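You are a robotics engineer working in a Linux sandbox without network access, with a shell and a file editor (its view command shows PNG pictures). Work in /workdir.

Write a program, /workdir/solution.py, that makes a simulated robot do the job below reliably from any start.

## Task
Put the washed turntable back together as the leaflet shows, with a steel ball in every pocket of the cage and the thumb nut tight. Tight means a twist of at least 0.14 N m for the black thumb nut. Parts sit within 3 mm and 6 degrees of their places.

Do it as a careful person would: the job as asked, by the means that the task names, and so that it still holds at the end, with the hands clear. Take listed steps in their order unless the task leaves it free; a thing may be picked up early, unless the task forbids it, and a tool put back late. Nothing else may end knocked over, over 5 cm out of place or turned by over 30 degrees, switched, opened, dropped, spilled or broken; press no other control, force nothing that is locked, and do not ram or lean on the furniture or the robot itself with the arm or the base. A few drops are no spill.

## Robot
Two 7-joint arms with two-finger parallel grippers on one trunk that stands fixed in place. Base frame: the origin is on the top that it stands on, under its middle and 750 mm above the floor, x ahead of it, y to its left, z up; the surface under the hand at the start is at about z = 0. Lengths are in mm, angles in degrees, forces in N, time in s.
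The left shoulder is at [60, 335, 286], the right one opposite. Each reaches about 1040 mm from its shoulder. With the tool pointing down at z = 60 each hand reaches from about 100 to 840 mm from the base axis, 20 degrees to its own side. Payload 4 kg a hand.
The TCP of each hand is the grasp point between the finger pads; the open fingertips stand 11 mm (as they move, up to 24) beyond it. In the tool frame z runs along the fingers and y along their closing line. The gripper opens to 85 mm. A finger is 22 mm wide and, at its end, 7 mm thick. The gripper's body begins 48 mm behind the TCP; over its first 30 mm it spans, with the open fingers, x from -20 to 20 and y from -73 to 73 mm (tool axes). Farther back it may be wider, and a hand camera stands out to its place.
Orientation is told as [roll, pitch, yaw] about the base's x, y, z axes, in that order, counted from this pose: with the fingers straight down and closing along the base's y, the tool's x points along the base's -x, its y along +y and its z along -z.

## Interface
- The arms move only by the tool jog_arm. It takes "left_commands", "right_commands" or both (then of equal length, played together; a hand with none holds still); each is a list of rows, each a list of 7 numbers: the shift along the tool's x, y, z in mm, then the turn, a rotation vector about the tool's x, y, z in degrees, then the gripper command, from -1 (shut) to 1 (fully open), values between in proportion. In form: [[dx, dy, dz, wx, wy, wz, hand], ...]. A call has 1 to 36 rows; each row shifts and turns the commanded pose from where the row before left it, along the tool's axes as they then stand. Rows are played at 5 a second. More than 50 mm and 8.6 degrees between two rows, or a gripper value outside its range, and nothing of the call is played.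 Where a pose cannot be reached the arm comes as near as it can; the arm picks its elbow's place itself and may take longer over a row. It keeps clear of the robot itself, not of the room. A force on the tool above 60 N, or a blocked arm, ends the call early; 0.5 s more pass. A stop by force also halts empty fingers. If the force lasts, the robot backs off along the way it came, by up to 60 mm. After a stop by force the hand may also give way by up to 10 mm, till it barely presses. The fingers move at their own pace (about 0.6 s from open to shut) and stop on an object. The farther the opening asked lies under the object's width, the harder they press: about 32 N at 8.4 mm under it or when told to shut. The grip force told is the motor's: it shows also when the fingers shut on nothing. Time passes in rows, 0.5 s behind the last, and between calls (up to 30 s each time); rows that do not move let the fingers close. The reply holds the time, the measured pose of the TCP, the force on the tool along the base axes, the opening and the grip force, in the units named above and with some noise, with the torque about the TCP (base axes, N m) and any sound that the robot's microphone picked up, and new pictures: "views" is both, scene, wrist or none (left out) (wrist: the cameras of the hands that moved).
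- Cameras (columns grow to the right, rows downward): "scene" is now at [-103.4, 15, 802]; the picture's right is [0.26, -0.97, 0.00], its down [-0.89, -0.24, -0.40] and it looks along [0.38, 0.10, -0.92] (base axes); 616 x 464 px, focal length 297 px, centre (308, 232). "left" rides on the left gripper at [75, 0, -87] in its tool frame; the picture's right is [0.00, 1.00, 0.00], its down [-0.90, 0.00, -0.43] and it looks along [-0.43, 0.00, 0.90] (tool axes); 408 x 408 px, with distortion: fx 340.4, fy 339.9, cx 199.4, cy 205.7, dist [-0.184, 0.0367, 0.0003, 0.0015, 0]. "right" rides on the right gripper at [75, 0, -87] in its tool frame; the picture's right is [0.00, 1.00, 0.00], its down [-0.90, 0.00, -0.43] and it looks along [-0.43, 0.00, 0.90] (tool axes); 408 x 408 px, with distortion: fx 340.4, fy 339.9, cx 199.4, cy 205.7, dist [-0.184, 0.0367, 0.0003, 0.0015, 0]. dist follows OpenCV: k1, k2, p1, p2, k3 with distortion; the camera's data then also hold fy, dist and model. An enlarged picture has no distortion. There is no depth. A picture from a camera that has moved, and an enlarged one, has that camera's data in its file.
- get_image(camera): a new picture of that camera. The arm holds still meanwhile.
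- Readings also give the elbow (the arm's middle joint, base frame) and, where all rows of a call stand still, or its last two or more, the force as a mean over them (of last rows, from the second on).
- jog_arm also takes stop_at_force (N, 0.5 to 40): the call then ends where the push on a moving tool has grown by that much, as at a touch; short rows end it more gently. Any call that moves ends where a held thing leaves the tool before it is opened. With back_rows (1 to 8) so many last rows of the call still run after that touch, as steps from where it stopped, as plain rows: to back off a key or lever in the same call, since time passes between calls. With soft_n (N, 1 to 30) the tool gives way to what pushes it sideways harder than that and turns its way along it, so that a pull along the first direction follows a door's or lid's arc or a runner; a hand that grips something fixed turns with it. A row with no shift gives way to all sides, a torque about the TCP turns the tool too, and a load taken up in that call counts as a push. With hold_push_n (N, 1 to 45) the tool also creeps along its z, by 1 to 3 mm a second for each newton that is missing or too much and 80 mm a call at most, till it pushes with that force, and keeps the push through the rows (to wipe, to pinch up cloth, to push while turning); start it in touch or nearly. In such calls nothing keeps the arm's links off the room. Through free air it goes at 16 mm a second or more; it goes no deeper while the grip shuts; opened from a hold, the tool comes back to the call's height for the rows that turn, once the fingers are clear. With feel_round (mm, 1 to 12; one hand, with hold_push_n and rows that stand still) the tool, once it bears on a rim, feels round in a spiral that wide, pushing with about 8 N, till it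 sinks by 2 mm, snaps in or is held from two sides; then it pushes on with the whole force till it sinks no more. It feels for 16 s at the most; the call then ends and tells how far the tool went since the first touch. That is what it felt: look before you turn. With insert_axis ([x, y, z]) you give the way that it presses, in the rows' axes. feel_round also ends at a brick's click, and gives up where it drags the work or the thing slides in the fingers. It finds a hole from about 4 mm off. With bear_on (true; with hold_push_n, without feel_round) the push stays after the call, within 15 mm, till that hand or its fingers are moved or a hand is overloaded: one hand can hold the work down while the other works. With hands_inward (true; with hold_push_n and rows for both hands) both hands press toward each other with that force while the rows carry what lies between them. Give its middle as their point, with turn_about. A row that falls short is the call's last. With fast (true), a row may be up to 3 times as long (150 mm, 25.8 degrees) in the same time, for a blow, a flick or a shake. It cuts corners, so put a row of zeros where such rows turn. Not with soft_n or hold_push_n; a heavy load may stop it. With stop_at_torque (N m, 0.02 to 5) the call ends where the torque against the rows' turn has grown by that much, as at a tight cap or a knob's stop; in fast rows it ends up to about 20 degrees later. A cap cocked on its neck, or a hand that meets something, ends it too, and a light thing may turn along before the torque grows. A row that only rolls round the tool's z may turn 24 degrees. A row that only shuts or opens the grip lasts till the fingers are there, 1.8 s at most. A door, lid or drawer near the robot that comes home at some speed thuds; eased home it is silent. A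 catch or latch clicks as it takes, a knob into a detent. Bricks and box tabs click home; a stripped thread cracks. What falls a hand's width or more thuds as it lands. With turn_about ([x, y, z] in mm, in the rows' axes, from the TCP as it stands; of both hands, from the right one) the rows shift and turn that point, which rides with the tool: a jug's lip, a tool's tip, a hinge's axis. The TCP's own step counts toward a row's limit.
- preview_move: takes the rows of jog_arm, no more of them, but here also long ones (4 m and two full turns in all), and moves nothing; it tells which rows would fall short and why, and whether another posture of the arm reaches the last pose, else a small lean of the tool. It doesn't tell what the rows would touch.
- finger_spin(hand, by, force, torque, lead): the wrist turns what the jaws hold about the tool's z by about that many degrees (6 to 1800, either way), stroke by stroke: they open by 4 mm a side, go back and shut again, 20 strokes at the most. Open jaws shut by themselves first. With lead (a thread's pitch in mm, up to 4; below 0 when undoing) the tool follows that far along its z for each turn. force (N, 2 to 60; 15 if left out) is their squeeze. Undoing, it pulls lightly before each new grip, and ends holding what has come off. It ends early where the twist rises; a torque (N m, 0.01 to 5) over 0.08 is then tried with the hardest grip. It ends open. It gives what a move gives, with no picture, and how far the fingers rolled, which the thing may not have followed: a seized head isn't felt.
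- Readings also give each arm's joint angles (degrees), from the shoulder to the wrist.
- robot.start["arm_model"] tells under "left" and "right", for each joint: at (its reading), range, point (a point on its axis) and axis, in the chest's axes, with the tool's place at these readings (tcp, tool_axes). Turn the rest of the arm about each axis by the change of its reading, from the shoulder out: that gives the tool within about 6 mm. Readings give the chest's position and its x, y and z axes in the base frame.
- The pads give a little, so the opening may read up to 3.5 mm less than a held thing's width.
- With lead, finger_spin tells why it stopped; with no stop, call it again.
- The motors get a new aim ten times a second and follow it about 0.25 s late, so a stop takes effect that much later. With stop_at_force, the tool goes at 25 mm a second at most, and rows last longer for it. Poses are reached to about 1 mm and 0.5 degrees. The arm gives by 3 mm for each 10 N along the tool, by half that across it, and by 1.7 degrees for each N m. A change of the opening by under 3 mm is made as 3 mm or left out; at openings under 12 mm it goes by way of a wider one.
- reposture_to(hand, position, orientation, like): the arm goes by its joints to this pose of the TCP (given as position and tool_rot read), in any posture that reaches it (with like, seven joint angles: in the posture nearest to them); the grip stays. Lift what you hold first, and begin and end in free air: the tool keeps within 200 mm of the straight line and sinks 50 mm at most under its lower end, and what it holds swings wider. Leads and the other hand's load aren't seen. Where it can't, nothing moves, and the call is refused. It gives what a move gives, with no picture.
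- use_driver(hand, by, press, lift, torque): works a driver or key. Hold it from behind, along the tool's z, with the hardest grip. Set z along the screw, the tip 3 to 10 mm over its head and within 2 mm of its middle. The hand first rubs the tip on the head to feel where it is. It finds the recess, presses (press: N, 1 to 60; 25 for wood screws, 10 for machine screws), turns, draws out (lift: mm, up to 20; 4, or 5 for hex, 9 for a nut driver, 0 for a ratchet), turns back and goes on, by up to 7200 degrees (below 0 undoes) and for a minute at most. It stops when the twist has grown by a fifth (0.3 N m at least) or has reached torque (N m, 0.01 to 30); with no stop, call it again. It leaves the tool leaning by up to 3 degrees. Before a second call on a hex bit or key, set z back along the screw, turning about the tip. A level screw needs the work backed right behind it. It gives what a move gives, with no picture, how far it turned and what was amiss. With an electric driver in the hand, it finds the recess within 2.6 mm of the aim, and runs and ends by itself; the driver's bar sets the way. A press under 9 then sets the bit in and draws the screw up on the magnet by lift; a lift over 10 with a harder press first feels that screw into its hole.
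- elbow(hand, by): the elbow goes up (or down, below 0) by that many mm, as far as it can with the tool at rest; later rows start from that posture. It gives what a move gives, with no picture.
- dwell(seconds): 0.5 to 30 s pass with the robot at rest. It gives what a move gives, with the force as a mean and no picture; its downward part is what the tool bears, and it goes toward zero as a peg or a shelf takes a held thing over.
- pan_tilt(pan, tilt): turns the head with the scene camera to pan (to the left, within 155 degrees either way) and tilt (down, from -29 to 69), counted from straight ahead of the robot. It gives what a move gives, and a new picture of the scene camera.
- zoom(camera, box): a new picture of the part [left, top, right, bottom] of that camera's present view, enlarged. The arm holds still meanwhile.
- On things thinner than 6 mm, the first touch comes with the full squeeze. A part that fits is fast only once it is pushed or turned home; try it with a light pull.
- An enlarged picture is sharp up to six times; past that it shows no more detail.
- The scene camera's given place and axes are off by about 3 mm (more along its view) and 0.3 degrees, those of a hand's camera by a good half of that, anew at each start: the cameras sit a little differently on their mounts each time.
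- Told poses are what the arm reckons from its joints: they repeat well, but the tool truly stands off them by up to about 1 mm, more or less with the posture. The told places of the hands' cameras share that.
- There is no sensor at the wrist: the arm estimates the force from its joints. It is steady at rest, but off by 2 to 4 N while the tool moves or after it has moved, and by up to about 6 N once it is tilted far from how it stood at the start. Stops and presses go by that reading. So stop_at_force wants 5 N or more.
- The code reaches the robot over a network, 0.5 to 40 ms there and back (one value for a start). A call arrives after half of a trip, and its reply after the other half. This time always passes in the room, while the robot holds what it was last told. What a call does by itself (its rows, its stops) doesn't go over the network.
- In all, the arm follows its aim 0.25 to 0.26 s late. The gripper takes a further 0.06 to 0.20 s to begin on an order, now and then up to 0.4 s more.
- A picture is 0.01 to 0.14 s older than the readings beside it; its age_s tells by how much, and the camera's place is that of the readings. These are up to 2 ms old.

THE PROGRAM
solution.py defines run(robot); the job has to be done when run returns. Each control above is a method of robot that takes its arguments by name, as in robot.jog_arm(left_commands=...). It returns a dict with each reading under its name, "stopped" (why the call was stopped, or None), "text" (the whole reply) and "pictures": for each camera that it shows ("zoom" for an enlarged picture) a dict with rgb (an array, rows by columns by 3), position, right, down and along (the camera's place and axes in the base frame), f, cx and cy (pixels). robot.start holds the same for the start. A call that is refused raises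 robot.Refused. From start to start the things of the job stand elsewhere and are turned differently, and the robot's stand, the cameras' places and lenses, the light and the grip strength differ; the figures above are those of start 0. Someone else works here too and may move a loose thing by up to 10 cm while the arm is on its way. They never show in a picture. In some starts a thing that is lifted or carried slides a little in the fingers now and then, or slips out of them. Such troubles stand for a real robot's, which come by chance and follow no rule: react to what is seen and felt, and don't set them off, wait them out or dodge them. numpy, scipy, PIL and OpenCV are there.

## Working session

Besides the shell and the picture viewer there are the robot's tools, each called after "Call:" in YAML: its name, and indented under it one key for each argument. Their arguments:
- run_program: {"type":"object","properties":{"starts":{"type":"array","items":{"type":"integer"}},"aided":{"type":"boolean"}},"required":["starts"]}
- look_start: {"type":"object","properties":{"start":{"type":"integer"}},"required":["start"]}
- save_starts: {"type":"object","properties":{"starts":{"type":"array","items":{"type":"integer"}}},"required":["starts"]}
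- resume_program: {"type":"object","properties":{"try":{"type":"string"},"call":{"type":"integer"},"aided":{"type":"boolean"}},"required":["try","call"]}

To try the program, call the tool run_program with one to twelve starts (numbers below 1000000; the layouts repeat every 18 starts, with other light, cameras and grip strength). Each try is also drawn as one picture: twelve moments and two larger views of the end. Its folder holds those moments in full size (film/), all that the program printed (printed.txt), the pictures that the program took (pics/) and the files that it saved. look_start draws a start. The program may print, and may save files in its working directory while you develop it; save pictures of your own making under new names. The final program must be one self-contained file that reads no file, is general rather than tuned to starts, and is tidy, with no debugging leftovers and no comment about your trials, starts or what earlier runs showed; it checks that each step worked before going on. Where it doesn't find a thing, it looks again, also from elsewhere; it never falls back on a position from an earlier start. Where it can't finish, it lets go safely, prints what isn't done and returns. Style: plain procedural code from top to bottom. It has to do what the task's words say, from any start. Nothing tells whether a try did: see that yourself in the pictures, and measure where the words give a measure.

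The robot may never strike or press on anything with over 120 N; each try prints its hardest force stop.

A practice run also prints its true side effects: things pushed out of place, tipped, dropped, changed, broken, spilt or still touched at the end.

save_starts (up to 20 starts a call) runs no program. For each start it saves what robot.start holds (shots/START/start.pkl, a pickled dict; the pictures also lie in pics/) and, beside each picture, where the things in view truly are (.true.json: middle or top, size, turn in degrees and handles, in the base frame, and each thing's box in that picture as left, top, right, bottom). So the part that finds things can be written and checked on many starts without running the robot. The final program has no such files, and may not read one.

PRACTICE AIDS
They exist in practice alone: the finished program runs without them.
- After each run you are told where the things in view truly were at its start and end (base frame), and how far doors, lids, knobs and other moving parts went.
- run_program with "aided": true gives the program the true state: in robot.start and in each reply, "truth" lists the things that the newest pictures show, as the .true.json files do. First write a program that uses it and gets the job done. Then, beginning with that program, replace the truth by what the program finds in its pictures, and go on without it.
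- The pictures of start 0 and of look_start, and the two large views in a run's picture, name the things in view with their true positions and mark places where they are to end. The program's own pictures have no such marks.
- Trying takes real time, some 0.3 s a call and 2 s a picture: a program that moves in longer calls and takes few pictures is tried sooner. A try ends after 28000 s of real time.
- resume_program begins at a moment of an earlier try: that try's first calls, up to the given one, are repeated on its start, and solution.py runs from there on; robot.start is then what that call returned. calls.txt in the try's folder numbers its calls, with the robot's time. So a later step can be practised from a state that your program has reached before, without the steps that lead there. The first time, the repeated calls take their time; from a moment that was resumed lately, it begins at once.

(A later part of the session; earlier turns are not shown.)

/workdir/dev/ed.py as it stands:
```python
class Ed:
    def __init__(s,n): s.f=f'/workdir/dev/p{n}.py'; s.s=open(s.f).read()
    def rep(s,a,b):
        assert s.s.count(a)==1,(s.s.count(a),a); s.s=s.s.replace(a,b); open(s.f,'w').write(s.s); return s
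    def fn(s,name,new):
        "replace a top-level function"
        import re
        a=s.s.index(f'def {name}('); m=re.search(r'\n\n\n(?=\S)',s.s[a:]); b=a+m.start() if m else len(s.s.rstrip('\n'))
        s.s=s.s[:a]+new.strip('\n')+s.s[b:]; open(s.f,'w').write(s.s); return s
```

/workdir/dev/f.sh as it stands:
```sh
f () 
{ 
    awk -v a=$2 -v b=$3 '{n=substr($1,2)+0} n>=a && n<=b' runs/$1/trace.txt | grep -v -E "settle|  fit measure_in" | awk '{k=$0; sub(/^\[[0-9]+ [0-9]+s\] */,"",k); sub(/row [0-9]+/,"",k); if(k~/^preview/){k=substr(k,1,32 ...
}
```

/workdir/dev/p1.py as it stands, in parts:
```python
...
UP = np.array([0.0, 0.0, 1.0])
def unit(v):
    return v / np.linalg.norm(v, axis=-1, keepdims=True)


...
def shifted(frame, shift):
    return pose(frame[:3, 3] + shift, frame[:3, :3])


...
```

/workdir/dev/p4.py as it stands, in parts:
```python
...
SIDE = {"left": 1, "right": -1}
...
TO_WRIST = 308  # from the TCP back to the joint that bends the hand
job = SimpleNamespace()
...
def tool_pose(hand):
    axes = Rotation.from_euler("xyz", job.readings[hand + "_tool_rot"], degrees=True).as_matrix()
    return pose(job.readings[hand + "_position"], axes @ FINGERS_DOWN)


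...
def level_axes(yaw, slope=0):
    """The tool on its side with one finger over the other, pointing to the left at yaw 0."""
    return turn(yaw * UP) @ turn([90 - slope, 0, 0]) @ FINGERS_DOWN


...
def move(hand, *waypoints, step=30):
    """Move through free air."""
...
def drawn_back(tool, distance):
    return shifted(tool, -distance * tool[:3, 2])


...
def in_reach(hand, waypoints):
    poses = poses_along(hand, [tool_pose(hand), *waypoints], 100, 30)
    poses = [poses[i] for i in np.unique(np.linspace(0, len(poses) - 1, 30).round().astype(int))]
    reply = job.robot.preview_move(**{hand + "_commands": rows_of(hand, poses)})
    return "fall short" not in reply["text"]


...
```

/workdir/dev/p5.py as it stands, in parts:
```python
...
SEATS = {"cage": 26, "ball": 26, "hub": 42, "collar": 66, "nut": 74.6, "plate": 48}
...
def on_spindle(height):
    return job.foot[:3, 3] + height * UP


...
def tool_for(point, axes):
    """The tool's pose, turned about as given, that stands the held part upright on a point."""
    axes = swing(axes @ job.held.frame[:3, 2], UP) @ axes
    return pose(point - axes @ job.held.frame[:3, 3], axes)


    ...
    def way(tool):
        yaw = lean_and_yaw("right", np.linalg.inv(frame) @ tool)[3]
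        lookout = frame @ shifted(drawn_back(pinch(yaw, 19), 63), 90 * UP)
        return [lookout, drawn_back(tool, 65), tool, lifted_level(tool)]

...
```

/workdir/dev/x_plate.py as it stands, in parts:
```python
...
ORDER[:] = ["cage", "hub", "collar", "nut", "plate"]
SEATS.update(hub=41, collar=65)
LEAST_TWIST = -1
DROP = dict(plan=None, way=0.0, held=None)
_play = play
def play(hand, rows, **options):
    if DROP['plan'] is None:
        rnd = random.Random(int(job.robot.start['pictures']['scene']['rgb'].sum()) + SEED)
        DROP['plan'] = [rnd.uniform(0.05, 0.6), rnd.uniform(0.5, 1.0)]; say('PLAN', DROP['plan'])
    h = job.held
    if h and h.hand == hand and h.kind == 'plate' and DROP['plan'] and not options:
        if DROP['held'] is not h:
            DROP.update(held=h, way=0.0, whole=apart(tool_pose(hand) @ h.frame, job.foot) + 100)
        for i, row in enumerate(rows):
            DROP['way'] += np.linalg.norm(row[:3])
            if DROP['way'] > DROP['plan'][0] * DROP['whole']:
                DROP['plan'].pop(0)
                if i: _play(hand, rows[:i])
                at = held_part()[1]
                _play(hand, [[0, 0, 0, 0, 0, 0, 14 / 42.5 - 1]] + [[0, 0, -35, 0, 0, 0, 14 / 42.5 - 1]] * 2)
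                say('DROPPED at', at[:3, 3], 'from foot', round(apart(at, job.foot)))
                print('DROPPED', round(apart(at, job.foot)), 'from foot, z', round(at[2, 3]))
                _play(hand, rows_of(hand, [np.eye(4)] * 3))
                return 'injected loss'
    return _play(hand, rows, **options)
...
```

Call:
run_program:
  starts: [1,2,4,6,9,10,13,15]

```text
start 1: the program ran to its end; ended at 451 s after 369 calls; force stops 0; side effects: none; picture: runs/027_start1/film.png
truly, at the start (base frame, mm): turntable foot middle [356.0, 144.0, 54.0], turned -90.0 degrees; yellow ball cage middle [243.0, 342.0, 17.0], turned 178.0 degrees; steel ball middle [289.0, -189.0, 18.0], turned 5.0 degrees; steel ball middle [483.0, -131.0, 18.0], turned 127.0 degrees; steel ball middle [432.0, -94.0, 18.0], turned -165.0 degrees; steel ball middle [324.0, -181.0, 18.0], turned -60.0 degrees; turntable hub middle [427.0, -3.0, 22.0], turned -111.0 degrees; brass collar middle [138.0, 69.0, 4.0], turned 128.0 degrees; white turntable plate middle [443.0, 501.0, 37.0], turned 12.0 degrees; black thumb nut middle [541.0, -124.0, 7.0], turned -50.0 degrees; turntable ware board middle [356.0, 144.0, 6.0], turned -90.0 degrees; turntable leaflet middle [620.0, 130.0, 133.0], turned -90.0 degrees
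truly, at the end (base frame, mm): turntable foot middle [356.0, 144.0, 54.0], turned -90.0 degrees; yellow ball cage middle [356.0, 144.0, 43.0], turned -177.0 degrees; steel ball middle [483.0, -131.0, 18.0], turned 127.0 degrees; steel ball middle [432.0, -94.0, 18.0], turned -165.0 degrees; steel ball middle [324.0, -181.0, 18.0], turned -60.0 degrees; turntable hub middle [355.0, 144.0, 63.0], turned -106.0 degrees; white turntable plate middle [354.0, 144.0, 90.0], turned 51.0 degrees
DROPPED 306 from foot, z 112
Setback: the right arm was stopped: injected loss
DROPPED 304 from foot, z 69
Setback: the right arm was stopped: injected loss
Setback: the plate is not in its place
Stopped, as no plate can be found. Not done: fit the plate.

start 2: the program ran to its end; ended at 482 s after 416 calls; force stops 0; side effects: none; picture: runs/027_start2/film.png
truly, at the start (base frame, mm): turntable foot middle [393.0, 167.0, 54.0], turned 167.0 degrees; yellow ball cage middle [168.0, 230.0, 14.0], turned -177.0 degrees; steel ball middle [357.0, -207.0, 18.0], turned 132.0 degrees; steel ball middle [503.0, -149.0, 18.0], turned -40.0 degrees; steel ball middle [245.0, 147.0, 18.0], turned 127.0 degrees; steel ball middle [472.0, -186.0, 18.0], turned -115.0 degrees; turntable hub middle [412.0, -32.0, 22.0], turned -80.0 degrees; brass collar middle [255.0, -128.0, 14.0], turned 45.0 degrees; white turntable plate middle [368.0, 408.0, 37.0], turned 21.0 degrees; black thumb nut middle [158.0, -37.0, 7.0], turned -79.0 degrees; turntable ware board middle [356.0, 144.0, 6.0], turned -90.0 degrees; turntable leaflet middle [620.0, 130.0, 133.0], turned -90.0 degrees
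truly, at the end (base frame, mm): turntable foot middle [393.0, 167.0, 54.0], turned 167.0 degrees; steel ball middle [357.0, -207.0, 18.0], turned 132.0 degrees; steel ball middle [503.0, -149.0, 18.0], turned -39.0 degrees; steel ball middle [472.0, -186.0, 18.0], turned -114.0 degrees; white turntable plate middle [393.0, 167.0, 89.0], turned 57.0 degrees
DROPPED 236 from foot, z 65
Setback: the right arm was stopped: injected loss
DROPPED 66 from foot, z 128
Setback: the right arm was stopped: injected loss
Setback: the plate is not in its place
Stopped, as no plate can be found. Not done: fit the plate.

start 4: the program ran to its end; ended at 427 s after 326 calls; force stops 0; side effects: none; picture: runs/027_start4/film.png
truly, at the start (base frame, mm): turntable foot middle [356.0, 144.0, 54.0], turned -90.0 degrees; yellow ball cage middle [179.0, 287.0, 15.0], turned -68.0 degrees; steel ball middle [378.0, 295.0, 18.0], turned -155.0 degrees; steel ball middle [333.0, -156.0, 18.0], turned -38.0 degrees; steel ball middle [502.0, -161.0, 18.0], turned 68.0 degrees; steel ball middle [205.0, 35.0, 18.0], turned 13.0 degrees; steel ball middle [326.0, -57.0, 18.0], turned -70.0 degrees; steel ball middle [265.0, -196.0, 18.0], turned 110.0 degrees; turntable hub middle [442.0, -50.0, 22.0], turned 9.0 degrees; brass collar middle [200.0, -13.0, 14.0], turned -40.0 degrees; white turntable plate middle [370.0, 458.0, 37.0], turned -53.0 degrees; black thumb nut middle [190.0, -148.0, 14.0], turned -94.0 degrees; turntable leaflet middle [620.0, 130.0, 133.0], turned -90.0 degrees; turntable ware board middle [356.0, 144.0, 6.0], turned -90.0 degrees
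truly, at the end (base frame, mm): turntable foot middle [356.0, 144.0, 54.0], turned -90.0 degrees; yellow ball cage middle [356.0, 144.0, 43.0], turned 73.0 degrees; steel ball middle [378.0, 295.0, 18.0], turned -155.0 degrees; steel ball middle [205.0, 35.0, 18.0], turned 13.0 degrees; steel ball middle [326.0, -57.0, 18.0], turned -70.0 degrees; turntable hub middle [356.0, 144.0, 63.0], turned 14.0 degrees; white turntable plate middle [355.0, 143.0, 89.0], turned -45.0 degrees; turntable ware board middle [356.0, 144.0, 6.0], turned -90.0 degrees; turntable leaflet middle [620.0, 130.0, 133.0], turned -90.0 degrees
DROPPED 283 from foot, z 105
Setback: the right arm was stopped: injected loss
DROPPED 73 from foot, z 130
Setback: the right arm was stopped: injected loss
Setback: the plate is not in its place
Setback: the right arm fell short of its aim
Setback: the right arm fell short of its aim
Setback: the right arm fell short of its aim
Setback: the right arm fell short of its aim
Setback: the right arm fell short of its aim
Stopped, as too many attempts have failed. Not done: fit the plate.
Setback: the right arm fell short of its aim
Setback: the right arm fell short of its aim
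Setback: the right arm fell short of its aim

start 6: the program ran to its end; ended at 472 s after 377 calls; force stops 0; side effects: none; picture: runs/027_start6/film.png
truly, at the start (base frame, mm): turntable foot middle [356.0, 144.0, 54.0], turned -90.0 degrees; yellow ball cage middle [192.0, 307.0, 17.0], turned -42.0 degrees; steel ball middle [451.0, -129.0, 18.0], turned -124.0 degrees; steel ball middle [572.0, -115.0, 8.0], turned -147.0 degrees; turntable hub middle [382.0, -14.0, 22.0], turned -174.0 degrees; brass collar middle [199.0, -129.0, 14.0], turned 112.0 degrees; white turntable plate middle [400.0, 517.0, 37.0], turned 139.0 degrees; black thumb nut middle [173.0, 27.0, 7.0], turned 49.0 degrees; turntable leaflet middle [620.0, 130.0, 133.0], turned -90.0 degrees; turntable ware board middle [356.0, 144.0, 6.0], turned -90.0 degrees
truly, at the end (base frame, mm): turntable foot middle [356.0, 144.0, 54.0], turned -90.0 degrees; steel ball middle [451.0, -129.0, 18.0], turned -124.0 degrees; steel ball middle [370.0, -196.0, 18.0], turned -159.0 degrees; steel ball middle [572.0, -115.0, 8.0], turned -147.0 degrees; turntable hub middle [356.0, 143.0, 63.0], turned -165.0 degrees; white turntable plate middle [356.0, 140.0, 90.0], turned 172.0 degrees
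DROPPED 252 from foot, z 115
Setback: the right arm was stopped: injected loss
DROPPED 315 from foot, z 57
Setback: the right arm was stopped: injected loss
Setback: the plate is not in its place
Stopped, as no plate can be found. Not done: fit the plate.

start 9: the program ran to its end; ended at 498 s after 400 calls; force stops 0; side effects: none; picture: runs/027_start9/film.png
truly, at the start (base frame, mm): turntable foot middle [356.0, 144.0, 54.0], turned -90.0 degrees; yellow ball cage middle [214.0, 365.0, 17.0], turned 101.0 degrees; steel ball middle [478.0, 225.0, 18.0], turned 9.0 degrees; steel ball middle [274.0, 22.0, 18.0], turned -165.0 degrees; turntable hub middle [374.0, -13.0, 22.0], turned -169.0 degrees; brass collar middle [448.0, -187.0, 14.0], turned -132.0 degrees; white turntable plate middle [416.0, 419.0, 37.0], turned -90.0 degrees; black thumb nut middle [189.0, 51.0, 14.0], turned 119.0 degrees; turntable ware board middle [356.0, 144.0, 6.0], turned -90.0 degrees; turntable leaflet middle [625.0, 115.0, 133.0], turned -91.0 degrees
truly, at the end (base frame, mm): turntable foot middle [356.0, 144.0, 54.0], turned -90.0 degrees; steel ball middle [478.0, 225.0, 18.0], turned 9.0 degrees; steel ball middle [328.0, -152.0, 18.0], turned 169.0 degrees; steel ball middle [274.0, 22.0, 18.0], turned -165.0 degrees; turntable hub middle [356.0, 145.0, 63.0], turned -164.0 degrees; white turntable plate middle [356.0, 144.0, 89.0], turned -93.0 degrees
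DROPPED 275 from foot, z 93
Setback: the right arm was stopped: injected loss
DROPPED 70 from foot, z 124
Setback: the right arm was stopped: injected loss
Setback: the plate is not in its place
Stopped, as no plate can be found. Not done: fit the plate.

start 10: the program ran to its end; ended at 525 s after 422 calls; force stops 0; side effects: none; picture: runs/027_start10/film.png
truly, at the start (base frame, mm): turntable foot middle [297.0, 88.0, 54.0], turned -90.0 degrees; yellow ball cage middle [123.0, 172.0, 15.0], turned 0.0 degrees; steel ball middle [483.0, -169.0, 8.0], turned -97.0 degrees; steel ball middle [245.0, -132.0, 18.0], turned 101.0 degrees; steel ball middle [416.0, -173.0, 18.0], turned -68.0 degrees; steel ball middle [366.0, -251.0, 18.0], turned -35.0 degrees; steel ball middle [153.0, -34.0, 18.0], turned -74.0 degrees; steel ball middle [429.0, -21.0, 18.0], turned 164.0 degrees; turntable hub middle [107.0, -129.0, 18.0], turned -3.0 degrees; brass collar middle [387.0, -64.0, 14.0], turned -172.0 degrees; white turntable plate middle [387.0, 457.0, 37.0], turned -100.0 degrees; black thumb nut middle [150.0, 33.0, 17.0], turned -114.0 degrees; turntable leaflet middle [576.0, 98.0, 133.0], turned -92.0 degrees; turntable ware board middle [297.0, 88.0, 6.0], turned -90.0 degrees
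truly, at the end (base frame, mm): turntable foot middle [297.0, 88.0, 54.0], turned -90.0 degrees; steel ball middle [483.0, -169.0, 8.0], turned -97.0 degrees; steel ball middle [416.0, -173.0, 18.0], turned -68.0 degrees; steel ball middle [366.0, -251.0, 18.0], turned -35.0 degrees; steel ball middle [153.0, -34.0, 18.0], turned -74.0 degrees; steel ball middle [429.0, -21.0, 18.0], turned 164.0 degrees; brass collar middle [297.0, 88.0, 79.0], turned -167.0 degrees; white turntable plate middle [296.0, 88.0, 89.0], turned -93.0 degrees
DROPPED 348 from foot, z 115
Setback: the right arm was stopped: injected loss
DROPPED 123 from foot, z 124
Setback: the right arm was stopped: injected loss
Setback: the plate is not in its place
Stopped, as no plate can be found. Not done: fit the plate.

start 13: the program ran to its end; ended at 502 s after 405 calls; force stops 0; side effects: none; picture: runs/027_start13/film.png
truly, at the start (base frame, mm): turntable foot middle [356.0, 144.0, 54.0], turned -90.0 degrees; yellow ball cage middle [215.0, 387.0, 17.0], turned 34.0 degrees; steel ball middle [311.0, -185.0, 18.0], turned 72.0 degrees; steel ball middle [481.0, 51.0, 18.0], turned -166.0 degrees; steel ball middle [497.0, -144.0, 18.0], turned -62.0 degrees; turntable hub middle [423.0, -67.0, 22.0], turned 77.0 degrees; brass collar middle [267.0, 19.0, 14.0], turned -64.0 degrees; white turntable plate middle [412.0, 511.0, 37.0], turned 98.0 degrees; black thumb nut middle [178.0, -149.0, 7.0], turned 114.0 degrees; turntable ware board middle [356.0, 144.0, 6.0], turned -90.0 degrees; turntable leaflet middle [626.0, 128.0, 133.0], turned -91.0 degrees
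truly, at the end (base frame, mm): turntable foot middle [356.0, 144.0, 54.0], turned -90.0 degrees; yellow ball cage middle [355.0, 144.0, 43.0], turned 64.0 degrees; steel ball middle [311.0, -185.0, 18.0], turned 72.0 degrees; steel ball middle [481.0, 51.0, 18.0], turned -166.0 degrees; steel ball middle [497.0, -144.0, 18.0], turned -62.0 degrees; turntable hub middle [355.0, 144.0, 63.0], turned 82.0 degrees; brass collar middle [356.0, 144.0, 79.0], turned -57.0 degrees; white turntable plate middle [354.0, 144.0, 89.0], turned 73.0 degrees
DROPPED 356 from foot, z 105
Setback: the right arm was stopped: injected loss
DROPPED 244 from foot, z 118
Setback: the right arm was stopped: injected loss
Setback: the plate is not in its place
Stopped, as no plate can be found. Not done: fit the plate.

start 15: the program ran to its end; ended at 502 s after 416 calls; force stops 0; side effects: none; picture: runs/027_start15/film.png
truly, at the start (base frame, mm): turntable foot middle [346.0, 49.0, 54.0], turned -90.0 degrees; yellow ball cage middle [198.0, 289.0, 17.0], turned 54.0 degrees; steel ball middle [276.0, -200.0, 18.0], turned 29.0 degrees; steel ball middle [435.0, -288.0, 18.0], turned -70.0 degrees; steel ball middle [187.0, -68.0, 18.0], turned -12.0 degrees; steel ball middle [505.0, -192.0, 18.0], turned -114.0 degrees; steel ball middle [357.0, -287.0, 18.0], turned -170.0 degrees; turntable hub middle [411.0, -111.0, 22.0], turned -90.0 degrees; brass collar middle [324.0, -170.0, 14.0], turned 177.0 degrees; white turntable plate middle [391.0, 405.0, 37.0], turned 88.0 degrees; black thumb nut middle [452.0, -238.0, 17.0], turned -95.0 degrees; turntable leaflet middle [620.0, 30.0, 133.0], turned -90.0 degrees; turntable ware board middle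 [346.0, 49.0, 6.0], turned -90.0 degrees
truly, at the end (base frame, mm): turntable foot middle [346.0, 49.0, 54.0], turned -90.0 degrees; steel ball middle [435.0, -288.0, 18.0], turned -70.0 degrees; steel ball middle [187.0, -68.0, 18.0], turned -12.0 degrees; steel ball middle [505.0, -192.0, 18.0], turned -114.0 degrees; steel ball middle [357.0, -287.0, 18.0], turned -170.0 degrees; turntable hub middle [346.0, 48.0, 63.0], turned -85.0 degrees; white turntable plate middle [346.0, 47.0, 89.0], turned 86.0 degrees
DROPPED 350 from foot, z 55
Setback: the right arm was stopped: injected loss
DROPPED 28 from foot, z 123
Setback: the right arm was stopped: injected loss
Setback: the plate is not in its place
Stopped, as no plate can be found. Not done: fit the plate.
```

```bash
cd /workdir && for s in 1 2 4 6 9 10 13 15; do echo "== $s"; grep -E "DROPPED|survey|right_plate|SETBACK|STOP stopped|thud|LEANT" runs/027_start$s/trace.txt | sed -n '2,$p' | sed -E 's/CHECKPOINT.*//; s/foot \[[^]]*\] //' | awk '{k=$0; sub(/^\[[0-9]+ [0-9]+s\] */,"",k); if(k!=p) print; p=k}' | cut -c1-120 | head -12; done
```

```text
== 1
[156 188s]     jog_arm STOP stopped in row 6 (right hand): FORCE []
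[187 244s] DROPPED at [426.5 441.9 112.3] from foot 306
[188 245s] move SETBACK the right arm was stopped: injected loss
[191 248s] DROPPED at [418.2 441.9  69.5] from foot 304
[192 249s] move SETBACK the right arm was stopped: injected loss
[192 249s] put_back SETBACK the right arm was stopped: injected loss
[195 251s]     jog_arm STOP stopped in row 10 (right hand): FORCE []
[211 269s] survey plate[437.6 486.9  10. ] t0.0 ball[ 286.3 -189.2   10. ] t0.0 ball[429.8 -95.3  10. ] t0.0 ball[ 480.8
[247 322s]     jog_arm STOP stopped in row 23 (right hand): FORCE []
[266 345s] survey ball[ 286.2 -189.3   10. ] t0.0 ball[205.6 243.3  10. ] t0.0 ball[429.3 -95.   10. ] t0.0 ball[ 480.8 
[281 370s] survey ball[ 286.2 -189.2   10. ] t0.0 ball[205.7 243.3  10. ] t0.0 ball[429.8 -95.3  10. ] t0.0 ball[ 480.8 
[307 402s] choose SETBACK no hand can get there
== 2
[185 226s] DROPPED at [365.4 401.   64.6] from foot 236
[186 228s] move SETBACK the right arm was stopped: injected loss
[186 228s] pick_plate SETBACK the right arm was stopped: injected loss
[189 229s]     jog_arm STOP stopped in row 10 (right hand): FORCE []
[208 246s] survey plate[361.9 394.2  10. ] t0.0 ball[ 475.4 -188.7   10. ] t0.0 ball[245.2 145.3  10. ] t0.0 ball[ 359.7
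[229 286s] DROPPED at [383.8 231.9 128.4] from foot 66
[230 287s] move SETBACK the right arm was stopped: injected loss
[233 290s]     jog_arm STOP stopped in row 10 (right hand): FORCE []
[252 307s] survey plate[356.7 382.3  10. ] t0.0 ball[ 475.4 -188.7   10. ] t0.0 ball[245.3 145.3  10. ] t0.0 ball[ 359.7
[288 358s]     jog_arm STOP stopped in row 23 (right hand): FORCE []
[310 380s] survey ball[ 475.4 -188.7   10. ] t0.0 ball[245.2 145.3  10. ] t0.0 ball[ 359.6 -209.5   10. ] t0.0 ball[ 504
[328 403s] survey ball[245.2 145.3  10. ] t0.0 ball[ 475.4 -188.8   10. ] t0.0 ball[ 359.6 -209.5   10. ] t0.0 ball[ 504
== 4
[169 200s]     jog_arm STOP stopped in row 6 (left hand): FORCE []
[196 242s] DROPPED at [366.8 426.7 104.6] from foot 283
[197 244s] move SETBACK the right arm was stopped: injected loss
[200 246s]     jog_arm STOP stopped in row 10 (right hand): FORCE []
[216 264s] survey plate[360.9 443.   10. ] t0.0 ball[ 334.8 -157.    10. ] t0.0 ball[ 266.6 -197.5   10. ] t0.0 ball[327
[240 308s] DROPPED at [357.  217.2 129.5] from foot 73
[241 309s] move SETBACK the right arm was stopped: injected loss
[244 313s]     jog_arm STOP stopped in row 12 (right hand): FORCE []
[260 332s] survey plate[355.1 428.1  10. ] t0.0 ball[ 266.5 -197.4   10. ] t0.0 ball[ 334.1 -157.2   10. ] t0.0 ball[327
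[305 420s] move SETBACK the right arm fell short of its aim
[305 420s] survey SETBACK the right arm fell short of its aim
[308 422s] move SETBACK the right arm fell short of its aim
== 6
[197 253s] DROPPED at [383.6 394.3 114.9] from foot 252
[198 254s] move SETBACK the right arm was stopped: injected loss
[201 258s] DROPPED at [383.2 458.   57.1] from foot 315
[202 259s] move SETBACK the right arm was stopped: injected loss
[202 259s] put_back SETBACK the right arm was stopped: injected loss
[205 261s]     jog_arm STOP stopped in row 10 (right hand): FORCE []
[221 279s] survey plate[396.3 505.3  10. ] t0.0 ball[337.9 -97.9  10. ] t0.0 ball[ 367.4 -194.4   10. ] t0.0 ball[ 448.4
[253 329s]     jog_arm STOP stopped in row 23 (right hand): FORCE []
[274 368s] survey ball[337.7 -97.2  10. ] t0.0 ball[ 367.4 -194.4   10. ] t0.0 ball[ 448.5 -128.1   10. ] t0.0 ball[ 243
[289 392s] survey ball[337.7 -97.2  10. ] t0.0 ball[ 367.3 -194.3   10. ] t0.0 ball[ 448.4 -128.1   10. ] t0.0 ball[ 243
[315 424s] choose SETBACK no hand can get there
== 9
[185 232s] DROPPED at [413.4 414.5  92.6] from foot 275
[186 234s] move SETBACK the right arm was stopped: injected loss
[186 234s] pick_plate SETBACK the right arm was stopped: injected loss
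[189 236s]     jog_arm STOP stopped in row 8 (right hand): FORCE []
[205 253s] survey plate[409.5 411.8  10. ] t0.0 ball[208.6 111.7  10. ] t0.0 ball[ 227.5 -142.9   10. ] t0.0 ball[138.4 
[229 302s] DROPPED at [370.5 213.7 124.3] from foot 70
[230 303s] move SETBACK the right arm was stopped: injected loss
[233 308s]     jog_arm STOP stopped in row 10 (right hand): FORCE []
[249 327s] survey plate[401.3 401.   10. ] t0.0 ball[208.6 111.7  10. ] t0.0 ball[ 227.4 -143.    10. ] t0.0 ball[138.3 
[299 395s] survey ball[ 227.4 -143.    10. ] t0.0 ball[208.4 111.4  10. ] t0.0 ball[138.3 -46.9   0. ] t0.0 ball[ 324.6 
[314 419s] survey ball[208.3 111.3  10. ] t0.0 ball[ 227.5 -143.    10. ] t0.0 ball[138.3 -47.    0. ] t0.0 ball[ 324.5 
[340 450s] choose SETBACK no hand can get there
== 10
[196 243s] DROPPED at [376.1 426.9 115.3] from foot 348
[197 245s] move SETBACK the right arm was stopped: injected loss
[200 247s]     jog_arm STOP stopped in row 11 (right hand): FORCE []
[219 267s] survey plate[380.8 444.4  10. ] t0.0 ball[ 417.7 -174.    10. ] t0.0 ball[ 368.1 -252.5   10. ] t0.0 ball[ 24
[240 310s] DROPPED at [322.8 208.4 124. ] from foot 123
[241 312s] move SETBACK the right arm was stopped: injected loss
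[244 316s]     jog_arm STOP stopped in row 9 (right hand): FORCE []
[263 334s] survey plate[372.4 432.1  10. ] t0.0 ball[ 417.6 -174.    10. ] t0.0 ball[ 368.1 -252.6   10. ] t0.0 ball[ 24
[318 421s] survey ball[ 417.8 -174.1   10. ] t0.0 ball[ 368.1 -252.6   10. ] t0.0 ball[ 245.9 -133.1   10. ] t0.0 ball[1
[336 446s] survey ball[ 417.8 -174.2   10. ] t0.0 ball[ 368.1 -252.5   10. ] t0.0 ball[ 245.9 -133.1   10. ] t0.0 ball[1
[362 478s] choose SETBACK no hand can get there
== 13
[189 239s] DROPPED at [408.4 497.2 104.8] from foot 356
[190 240s] move SETBACK the right arm was stopped: injected loss
[193 242s]     jog_arm STOP stopped in row 10 (right hand): FORCE []
[209 260s] survey plate[408.8 498.   10. ] t0.0 ball[209.1 229.6  10. ] t0.0 ball[ 307.  -185.5   10. ] t0.0 ball[ 493.6
[233 301s] DROPPED at [390.4 386.4 117.7] from foot 244
[234 302s] move SETBACK the right arm was stopped: injected loss
[237 305s]     jog_arm STOP stopped in row 9 (right hand): FORCE []
[253 323s] survey plate[402.2 486.4  10. ] t0.0 ball[ 496.2 -145.7   10. ] t0.0 ball[209.1 229.5  10. ] t0.0 ball[ 306.9
[286 374s]     jog_arm STOP stopped in row 23 (right hand): FORCE []
[304 396s] survey ball[ 309.  -185.9   10. ] t0.0 ball[209.1 229.6  10. ] t0.0 ball[ 498.3 -146.1   10. ] t0.0 ball[ 255
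[319 420s] survey ball[209.1 229.6  10. ] t0.0 ball[ 497.2 -145.8   10. ] t0.0 ball[ 306.7 -185.5   10. ] t0.0 ball[ 255
[345 452s] choose SETBACK no hand can get there
== 15
[184 225s] DROPPED at [386.9 396.9  55.3] from foot 350
[185 226s] move SETBACK the right arm was stopped: injected loss
[185 226s] pick_plate SETBACK the right arm was stopped: injected loss
[188 229s]     jog_arm STOP stopped in row 11 (right hand): FORCE []
[207 247s] survey plate[385.6 391.8  10. ] t0.0 ball[ 357.8 -286.7   10. ] t0.0 ball[ 512.3 -192.6    0. ] t0.0 ball[ 43
[228 288s] DROPPED at [347.7  77.2 122.9] from foot 28
[229 289s] move SETBACK the right arm was stopped: injected loss
[232 294s]     jog_arm STOP stopped in row 10 (right hand): FORCE []
[251 311s] survey plate[380.9 380.   10. ] t0.0 ball[ 504.6 -190.1   10. ] t0.0 ball[ 357.9 -287.3   10. ] t0.0 ball[ 43
[292 365s]     jog_arm STOP stopped in row 23 (right hand): FORCE []
[314 404s] survey ball[ 357.9 -286.7   10. ] t0.0 ball[ 512.2 -192.6   -0. ] t0.0 ball[187.2 -68.2  10. ] t0.0 ball[ 435
[332 427s] survey ball[ 357.8 -286.8   10. ] t0.0 ball[ 504.8 -190.1   10. ] t0.0 ball[187.2 -68.2  10. ] t0.0 ball[ 435
```

```bash
cd /workdir && . dev/f.sh; n=$(grep -m1 "fell short" runs/027_start4/trace.txt | sed 's/\[\([0-9]*\).*/\1/'); f 027_start4 $((n-14)) $((n+8)) 240
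```

```text
[291 384s] check_grip right [339.0, 85.0, 150.1] [90.6, -1.0, -15.0] F[0.9, -2.3, -3.1] T[-0.1, -0.33, 0.12] gap 10.0/40.3 J[18, 75, -14, 140, 53, -101, 126]
[292 384s] fit_plate [355.6 144.7 103.5] t0.1 s0.94
[294 385s]   fit fit_foot foot [355.3 144.4  10. ] t0.0 s0.98 moved [ 0.1 -0.1  0. ]
[295 390s] feel_to left 5.0 err [1.1 0.3 5. ] right [339.8, 85.2, 108.8] [91.0, -1.1, -15.0] F[1.0, -2.0, 3.5] T[0.34, -0.13, 0.03] gap 10.0/39.9 J[15, 82, -15, 135, 56, -100, 130]
[295 390s] check_grip right [339.8, 85.2, 108.8] [91.0, -1.1, -15.0] F[1.0, -2.0, 3.5] T[0.34, -0.13, 0.03] gap 10.0/39.9 J[15, 82, -15, 135, 56, -100, 130]
[296 390s]     jog_arm STOP the right tool went since the first touch: [-3.6, -1.0, -1.0] []
[297 408s] feel_to left 3.5 err [0.1 0.3 3.5] right [336.2, 84.4, 107.3] [92.5, -1.4, -17.4] F[-2.8, -4.3, 10.0] T[0.65, -0.32, 0.35] gap 10.0/39.9 J[13, 87, -20, 136, 56, -99, 137]
[300 413s]   fit height_on_spindle plate [355.3 143.8  62.7] t0.7 s0.99 moved [ 0.1 -0.6  4.7]
[300 413s] inspect 4 fitted CHECKPOINT 300 inspect
[303 418s]    preview row 1: joint 4 at its end (1 is at the shoulder); short by 8.0 mm and 0.0 d
   (+1 like it)
[305 418s]     jog_arm ['right hand out of reach, approached as far as the arm can: row 2 (row 2: joint 4 at its end (1 is at the shoulder); short by 27.0 mm and 0.0 degrees)']
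[305 420s] move SETBACK the right arm fell short of its aim
[305 420s] survey SETBACK the right arm fell short of its aim
[306 420s]    preview row 2: joint 4, 7 at its end (1 is at the shoulder); short by 26.0 mm and 6
   (+1 like it)
[308 420s]     jog_arm ['right hand out of reach, approached as far as the arm can: row 1 (row 1: joint 4, 7 at its end (1 is at the shoulder); short by 24.0 mm and 0.0 degrees)']
[308 422s] move SETBACK the right arm fell short of its aim
[308 422s] survey SETBACK the right arm fell short of its aim
[309 422s]    preview row 2: joint 4, 7 at its end (1 is at the shoulder); short by 27.0 mm and 6
   (+1 like it)
[311 422s]     jog_arm ['right hand out of reach, approached as far as the arm can: row 1 (row 1: joint 4, 7 at its end (1 is at the shoulder); short by 25.0 mm and 0.0 degrees)']
[311 423s] move SETBACK the right arm fell short of its aim
[311 423s] survey SETBACK the right arm fell short of its aim
[312 423s]    preview row 2: joint 4, 7 at its end (1 is at the shoulder); short by 26.0 mm and 6
```

```bash
cd /workdir && cat > /tmp/e.py <<'E'
import sys; sys.path.insert(0,'dev')
from ed import Ed
e=Ed(4)
e.rep('''    move(hand, shifted(tool_pose(hand), max(0, 300 - tool_pose(hand)[2, 3]) * UP))
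    angles''','''    high = shifted(tool_pose(hand), max(0, 300 - tool_pose(hand)[2, 3]) * UP)
    outward = unit(shoulder_to_wrist(hand, high) * [1, 1, 0])
    ways_up = [shifted(high, aside * outward) for aside in (0, 60, -60, 130)]
    move(hand, next((way for way in ways_up if in_reach(hand, [way])), high))
    angles''')
e.rep('''def known_parts():''','''def shoulder_to_wrist(hand, tool):
    return drawn_back(tool, TO_WRIST)[:3, 3] - [60, 335 * SIDE[hand], 286]


def known_parts():''')
e.rep('''np.linalg.norm(drawn_back(tool, TO_WRIST)[:3, 3] - [60, 335 * SIDE[hand], 286])''','''np.linalg.norm(shoulder_to_wrist(hand, tool))''')
e=Ed(5)
e.rep('''    hand = job.held.hand
    tools = [tool_for(on_spindle(SEATS["plate"]), level_axes(yaw))''','''    def way(tool):
        return [shifted(tool, 68 * UP), tool, drawn_back(tool, 65), shifted(drawn_back(tool, 65), 120 * UP)]

    hand = job.held.hand
    tools = [tool_for(on_spindle(SEATS["plate"]), level_axes(yaw))''')
e.rep('''[], lambda tool: [shifted(tool, 68 * UP), tool])[1][:3, :3]''','''[], way)[1][:3, :3]''')
E
python3 /tmp/e.py; python3 - <<'E'
s=open('/workdir/dev/x_plate.py').read()
s=s.replace("_play(hand, [[0, 0, 0, 0, 0, 0, 14 / 42.5 - 1]] + [[0, 0, -35, 0, 0, 0, 14 / 42.5 - 1]] * 2)",
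"_play(hand, [[0, 0, 0, 0, 0, 0, 24 / 42.5 - 1]] * 3); _play(hand, [[0, 0, -70, 0, 0, 0, 50 / 42.5 - 1], [0, 0, 0, 0, 0, 0, 50 / 42.5 - 1]], fast=True); job.opening[hand] = 0")
s=s.replace("SEATS.update(hub=41, collar=65)","SEATS.update(hub=41, collar=65, plate=52)\n_sl = still_loose\nstill_loose = lambda kind: 0 if kind == 'ball' else _sl(kind)")
s=s.replace("and DROP['plan'] and not options:","and DROP['plan'] and not options and not job.unsure:")
open('/workdir/dev/x_plate.py','w').write(s)
E
python3 dev/build.py dev dev/x_plate.py; grep -h "choose right" runs/025_start*/trace.txt runs/02[12]_start*/trace.txt| grep " 107\. " | awk '{print $NF}' | sort | uniq -c
```

```text
built 1549 lines; long: []
     24 ]
```

Call:
run_program:
  starts: [1,2,4,6,9,10,13,15]

```text
start 1: the program ran to its end; ended at 505 s after 381 calls; force stops 0; side effects: none; picture: runs/028_start1/film.png
truly, at the start (base frame, mm): turntable foot middle [356.0, 144.0, 54.0], turned -90.0 degrees; yellow ball cage middle [243.0, 342.0, 17.0], turned 178.0 degrees; steel ball middle [289.0, -189.0, 18.0], turned 5.0 degrees; steel ball middle [483.0, -131.0, 18.0], turned 127.0 degrees; steel ball middle [432.0, -94.0, 18.0], turned -165.0 degrees; steel ball middle [324.0, -181.0, 18.0], turned -60.0 degrees; turntable hub middle [427.0, -3.0, 22.0], turned -111.0 degrees; brass collar middle [138.0, 69.0, 4.0], turned 128.0 degrees; white turntable plate middle [443.0, 501.0, 37.0], turned 12.0 degrees; black thumb nut middle [541.0, -124.0, 7.0], turned -50.0 degrees; turntable ware board middle [356.0, 144.0, 6.0], turned -90.0 degrees; turntable leaflet middle [620.0, 130.0, 133.0], turned -90.0 degrees
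truly, at the end (base frame, mm): turntable foot middle [356.0, 144.0, 54.0], turned -90.0 degrees; yellow ball cage middle [356.0, 144.0, 43.0], turned -177.0 degrees; steel ball middle [483.0, -131.0, 18.0], turned 127.0 degrees; steel ball middle [432.0, -94.0, 18.0], turned -165.0 degrees; steel ball middle [122.0, 209.0, 8.0], turned 71.0 degrees; steel ball middle [324.0, -181.0, 18.0], turned -60.0 degrees; turntable hub middle [355.0, 144.0, 63.0], turned -105.0 degrees; white turntable plate middle [354.0, 144.0, 90.0], turned 38.0 degrees
DROPPED 357 from foot, z 56
Setback: the right arm was stopped: injected loss
Setback: no hand can get there
DROPPED 86 from foot, z 125
Setback: the right arm was stopped: injected loss
The turntable is together; the nut took a twist of 0.00 N m.

start 2: the program ran to its end; ended at 496 s after 436 calls; force stops 1, the hardest at 60 N; side effects: none; picture: runs/028_start2/film.png
truly, at the start (base frame, mm): turntable foot middle [393.0, 167.0, 54.0], turned 167.0 degrees; yellow ball cage middle [168.0, 230.0, 14.0], turned -177.0 degrees; steel ball middle [357.0, -207.0, 18.0], turned 132.0 degrees; steel ball middle [503.0, -149.0, 18.0], turned -40.0 degrees; steel ball middle [245.0, 147.0, 18.0], turned 127.0 degrees; steel ball middle [472.0, -186.0, 18.0], turned -115.0 degrees; turntable hub middle [412.0, -32.0, 22.0], turned -80.0 degrees; brass collar middle [255.0, -128.0, 14.0], turned 45.0 degrees; white turntable plate middle [368.0, 408.0, 37.0], turned 21.0 degrees; black thumb nut middle [158.0, -37.0, 7.0], turned -79.0 degrees; turntable ware board middle [356.0, 144.0, 6.0], turned -90.0 degrees; turntable leaflet middle [620.0, 130.0, 133.0], turned -90.0 degrees
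truly, at the end (base frame, mm): turntable foot middle [393.0, 167.0, 54.0], turned 167.0 degrees; yellow ball cage middle [392.0, 167.0, 43.0], turned 144.0 degrees; steel ball middle [357.0, -207.0, 18.0], turned 132.0 degrees; steel ball middle [503.0, -149.0, 18.0], turned -39.0 degrees; steel ball middle [472.0, -186.0, 18.0], turned -115.0 degrees; turntable hub middle [393.0, 166.0, 63.0], turned -79.0 degrees; white turntable plate middle [344.0, 336.0, 37.0], turned -18.0 degrees; black thumb nut middle [393.0, 167.0, 99.0], turned -61.0 degrees
Setback: the collar is not where it was
DROPPED 229 from foot, z 22
Setback: the right arm was stopped: injected loss
DROPPED 78 from foot, z 127
Setback: the right arm was stopped: injected loss
Setback: the plate is not where it was
Setback: the plate is not where it was
Setback: the plate is not where it was
Setback: the plate is not where it was
Setback: the plate is not where it was
Setback: the plate is not where it was
Stopped, as too many attempts have failed. Not done: fit the plate.

start 4: the program ran to its end; ended at 683 s after 541 calls; force stops 0; side effects: none; picture: runs/028_start4/film.png
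truly, at the start (base frame, mm): turntable foot middle [356.0, 144.0, 54.0], turned -90.0 degrees; yellow ball cage middle [179.0, 287.0, 15.0], turned -68.0 degrees; steel ball middle [378.0, 295.0, 18.0], turned -155.0 degrees; steel ball middle [333.0, -156.0, 18.0], turned -38.0 degrees; steel ball middle [502.0, -161.0, 18.0], turned 68.0 degrees; steel ball middle [205.0, 35.0, 18.0], turned 13.0 degrees; steel ball middle [326.0, -57.0, 18.0], turned -70.0 degrees; steel ball middle [265.0, -196.0, 18.0], turned 110.0 degrees; turntable hub middle [442.0, -50.0, 22.0], turned 9.0 degrees; brass collar middle [200.0, -13.0, 14.0], turned -40.0 degrees; white turntable plate middle [370.0, 458.0, 37.0], turned -53.0 degrees; black thumb nut middle [190.0, -148.0, 14.0], turned -94.0 degrees; turntable leaflet middle [620.0, 130.0, 133.0], turned -90.0 degrees; turntable ware board middle [356.0, 144.0, 6.0], turned -90.0 degrees
truly, at the end (base frame, mm): turntable foot middle [353.0, 139.0, 54.0], turned -92.0 degrees; steel ball middle [378.0, 295.0, 18.0], turned -155.0 degrees; steel ball middle [333.0, -156.0, 18.0], turned -38.0 degrees; steel ball middle [502.0, -161.0, 18.0], turned 68.0 degrees; steel ball middle [205.0, 35.0, 18.0], turned 13.0 degrees; steel ball middle [326.0, -57.0, 18.0], turned -70.0 degrees; turntable hub middle [352.0, 139.0, 63.0], turned 8.0 degrees; white turntable plate middle [351.0, 138.0, 89.0], turned 8.0 degrees
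Setback: the nut does not sit on the spindle
DROPPED 280 from foot, z 111
Setback: the right arm was stopped: injected loss
DROPPED 101 from foot, z 125
Setback: the right arm was stopped: injected loss
Setback: no hand can get there
Setback: no hand can get there
Setback: no hand can get there
The turntable is together; the nut took a twist of 0.00 N m.

start 6: the program ran to its end; ended at 451 s after 358 calls; force stops 0; side effects: none; picture: runs/028_start6/film.png
truly, at the start (base frame, mm): turntable foot middle [356.0, 144.0, 54.0], turned -90.0 degrees; yellow ball cage middle [192.0, 307.0, 17.0], turned -42.0 degrees; steel ball middle [451.0, -129.0, 18.0], turned -124.0 degrees; steel ball middle [572.0, -115.0, 8.0], turned -147.0 degrees; turntable hub middle [382.0, -14.0, 22.0], turned -174.0 degrees; brass collar middle [199.0, -129.0, 14.0], turned 112.0 degrees; white turntable plate middle [400.0, 517.0, 37.0], turned 139.0 degrees; black thumb nut middle [173.0, 27.0, 7.0], turned 49.0 degrees; turntable leaflet middle [620.0, 130.0, 133.0], turned -90.0 degrees; turntable ware board middle [356.0, 144.0, 6.0], turned -90.0 degrees
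truly, at the end (base frame, mm): turntable foot middle [356.0, 144.0, 54.0], turned -90.0 degrees; yellow ball cage middle [356.0, 145.0, 43.0], turned 113.0 degrees; steel ball middle [451.0, -129.0, 18.0], turned -124.0 degrees; steel ball middle [370.0, -196.0, 18.0], turned -159.0 degrees; steel ball middle [572.0, -115.0, 8.0], turned -147.0 degrees; turntable hub middle [356.0, 144.0, 63.0], turned -169.0 degrees; white turntable plate middle [356.0, 187.0, 91.0], turned -177.0 degrees; black thumb nut middle [356.0, 144.0, 99.0], turned 10.0 degrees
DROPPED 361 from foot, z 26
Setback: the right arm was stopped: injected loss
DROPPED 40 from foot, z 128
Setback: the right arm was stopped: injected loss
Stopped, as no plate can be found. Not done: fit the plate.

start 9: the program ran to its end; ended at 434 s after 519 calls; force stops 0; side effects: none; picture: runs/028_start9/film.png
truly, at the start (base frame, mm): turntable foot middle [356.0, 144.0, 54.0], turned -90.0 degrees; yellow ball cage middle [214.0, 365.0, 17.0], turned 101.0 degrees; steel ball middle [478.0, 225.0, 18.0], turned 9.0 degrees; steel ball middle [274.0, 22.0, 18.0], turned -165.0 degrees; turntable hub middle [374.0, -13.0, 22.0], turned -169.0 degrees; brass collar middle [448.0, -187.0, 14.0], turned -132.0 degrees; white turntable plate middle [416.0, 419.0, 37.0], turned -90.0 degrees; black thumb nut middle [189.0, 51.0, 14.0], turned 119.0 degrees; turntable ware board middle [356.0, 144.0, 6.0], turned -90.0 degrees; turntable leaflet middle [625.0, 115.0, 133.0], turned -91.0 degrees
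truly, at the end (base frame, mm): turntable foot middle [356.0, 144.0, 54.0], turned -90.0 degrees; yellow ball cage middle [356.0, 144.0, 43.0], turned 107.0 degrees; steel ball middle [478.0, 225.0, 18.0], turned 9.0 degrees; steel ball middle [367.0, 41.0, 18.0], turned -176.0 degrees; steel ball middle [328.0, -152.0, 18.0], turned 169.0 degrees; steel ball middle [140.0, -47.0, 8.0], turned 59.0 degrees; steel ball middle [274.0, 22.0, 18.0], turned -165.0 degrees; turntable hub middle [356.0, 144.0, 63.0], turned -149.0 degrees; brass collar middle [356.0, 143.0, 79.0], turned -124.0 degrees; white turntable plate middle [245.0, 161.0, 49.0], turned -104.0 degrees; black thumb nut middle [356.0, 144.0, 99.0], turned 83.0 degrees
DROPPED 211 from foot, z 118
Setback: the right arm was stopped: injected loss
DROPPED 100 from foot, z 120
Setback: the right arm was stopped: injected loss
Setback: the right arm fell short of its aim
Setback: no hand can get there
Setback: no hand can get there
Setback: no hand can get there
Setback: no hand can get there
Setback: no hand can get there
Stopped, as too many attempts have failed. Not done: fit the plate.

start 10: the program ran to its end; ended at 413 s after 353 calls; force stops 0; side effects: none; picture: runs/028_start10/film.png
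truly, at the start (base frame, mm): turntable foot middle [297.0, 88.0, 54.0], turned -90.0 degrees; yellow ball cage middle [123.0, 172.0, 15.0], turned 0.0 degrees; steel ball middle [483.0, -169.0, 8.0], turned -97.0 degrees; steel ball middle [245.0, -132.0, 18.0], turned 101.0 degrees; steel ball middle [416.0, -173.0, 18.0], turned -68.0 degrees; steel ball middle [366.0, -251.0, 18.0], turned -35.0 degrees; steel ball middle [153.0, -34.0, 18.0], turned -74.0 degrees; steel ball middle [429.0, -21.0, 18.0], turned 164.0 degrees; turntable hub middle [107.0, -129.0, 18.0], turned -3.0 degrees; brass collar middle [387.0, -64.0, 14.0], turned -172.0 degrees; white turntable plate middle [387.0, 457.0, 37.0], turned -100.0 degrees; black thumb nut middle [150.0, 33.0, 17.0], turned -114.0 degrees; turntable leaflet middle [576.0, 98.0, 133.0], turned -92.0 degrees; turntable ware board middle [297.0, 88.0, 6.0], turned -90.0 degrees
truly, at the end (base frame, mm): turntable foot middle [297.0, 88.0, 54.0], turned -90.0 degrees; steel ball middle [483.0, -169.0, 8.0], turned -97.0 degrees; steel ball middle [416.0, -173.0, 18.0], turned -68.0 degrees; steel ball middle [366.0, -251.0, 18.0], turned -35.0 degrees; steel ball middle [153.0, -34.0, 18.0], turned -74.0 degrees; steel ball middle [429.0, -21.0, 18.0], turned 164.0 degrees; brass collar middle [296.0, 88.0, 79.0], turned -168.0 degrees; white turntable plate middle [296.0, 88.0, 89.0], turned 36.0 degrees
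DROPPED 349 from foot, z 118
Setback: the right arm was stopped: injected loss
DROPPED 108 from foot, z 122
Setback: the right arm was stopped: injected loss
Setback: the right arm fell short of its aim
The turntable is together; the nut took a twist of 0.00 N m.

start 13: the program ran to its end; ended at 788 s after 703 calls; force stops 0; side effects: none; picture: runs/028_start13/film.png
truly, at the start (base frame, mm): turntable foot middle [356.0, 144.0, 54.0], turned -90.0 degrees; yellow ball cage middle [215.0, 387.0, 17.0], turned 34.0 degrees; steel ball middle [311.0, -185.0, 18.0], turned 72.0 degrees; steel ball middle [481.0, 51.0, 18.0], turned -166.0 degrees; steel ball middle [497.0, -144.0, 18.0], turned -62.0 degrees; turntable hub middle [423.0, -67.0, 22.0], turned 77.0 degrees; brass collar middle [267.0, 19.0, 14.0], turned -64.0 degrees; white turntable plate middle [412.0, 511.0, 37.0], turned 98.0 degrees; black thumb nut middle [178.0, -149.0, 7.0], turned 114.0 degrees; turntable ware board middle [356.0, 144.0, 6.0], turned -90.0 degrees; turntable leaflet middle [626.0, 128.0, 133.0], turned -91.0 degrees
truly, at the end (base frame, mm): turntable foot middle [356.0, 144.0, 54.0], turned -90.0 degrees; yellow ball cage middle [355.0, 144.0, 43.0], turned 64.0 degrees; steel ball middle [311.0, -185.0, 18.0], turned 72.0 degrees; steel ball middle [481.0, 51.0, 18.0], turned -166.0 degrees; steel ball middle [163.0, -82.0, 8.0], turned -79.0 degrees; steel ball middle [497.0, -144.0, 18.0], turned -62.0 degrees; steel ball middle [210.0, 230.0, 18.0], turned -60.0 degrees; turntable hub middle [355.0, 144.0, 63.0], turned 82.0 degrees; brass collar middle [355.0, 145.0, 79.0], turned -59.0 degrees; white turntable plate middle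 [354.0, 144.0, 89.0], turned -167.0 degrees
DROPPED 347 from foot, z 112
Setback: the right arm was stopped: injected loss
Setback: no hand can get there
Setback: no hand can get there
DROPPED 201 from foot, z 120
Setback: the right arm was stopped: injected loss
Setback: no hand can get there
Setback: no hand can get there
The turntable is together; the nut took a twist of 0.00 N m.

start 15: the program ran to its end; ended at 409 s after 366 calls; force stops 0; side effects: none; picture: runs/028_start15/film.png
truly, at the start (base frame, mm): turntable foot middle [346.0, 49.0, 54.0], turned -90.0 degrees; yellow ball cage middle [198.0, 289.0, 17.0], turned 54.0 degrees; steel ball middle [276.0, -200.0, 18.0], turned 29.0 degrees; steel ball middle [435.0, -288.0, 18.0], turned -70.0 degrees; steel ball middle [187.0, -68.0, 18.0], turned -12.0 degrees; steel ball middle [505.0, -192.0, 18.0], turned -114.0 degrees; steel ball middle [357.0, -287.0, 18.0], turned -170.0 degrees; turntable hub middle [411.0, -111.0, 22.0], turned -90.0 degrees; brass collar middle [324.0, -170.0, 14.0], turned 177.0 degrees; white turntable plate middle [391.0, 405.0, 37.0], turned 88.0 degrees; black thumb nut middle [452.0, -238.0, 17.0], turned -95.0 degrees; turntable leaflet middle [620.0, 30.0, 133.0], turned -90.0 degrees; turntable ware board middle [346.0, 49.0, 6.0], turned -90.0 degrees
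truly, at the end (base frame, mm): turntable foot middle [346.0, 49.0, 54.0], turned -90.0 degrees; steel ball middle [435.0, -288.0, 18.0], turned -70.0 degrees; steel ball middle [187.0, -68.0, 18.0], turned -12.0 degrees; steel ball middle [505.0, -192.0, 18.0], turned -114.0 degrees; steel ball middle [357.0, -287.0, 18.0], turned -170.0 degrees; turntable hub middle [346.0, 49.0, 63.0], turned -87.0 degrees; white turntable plate middle [344.0, 54.0, 91.0], turned 124.0 degrees
DROPPED 350 from foot, z 56
Setback: the right arm was stopped: injected loss
DROPPED 14 from foot, z 123
Setback: the right arm was stopped: injected loss
Stopped, as no plate can be found. Not done: fit the plate.
```

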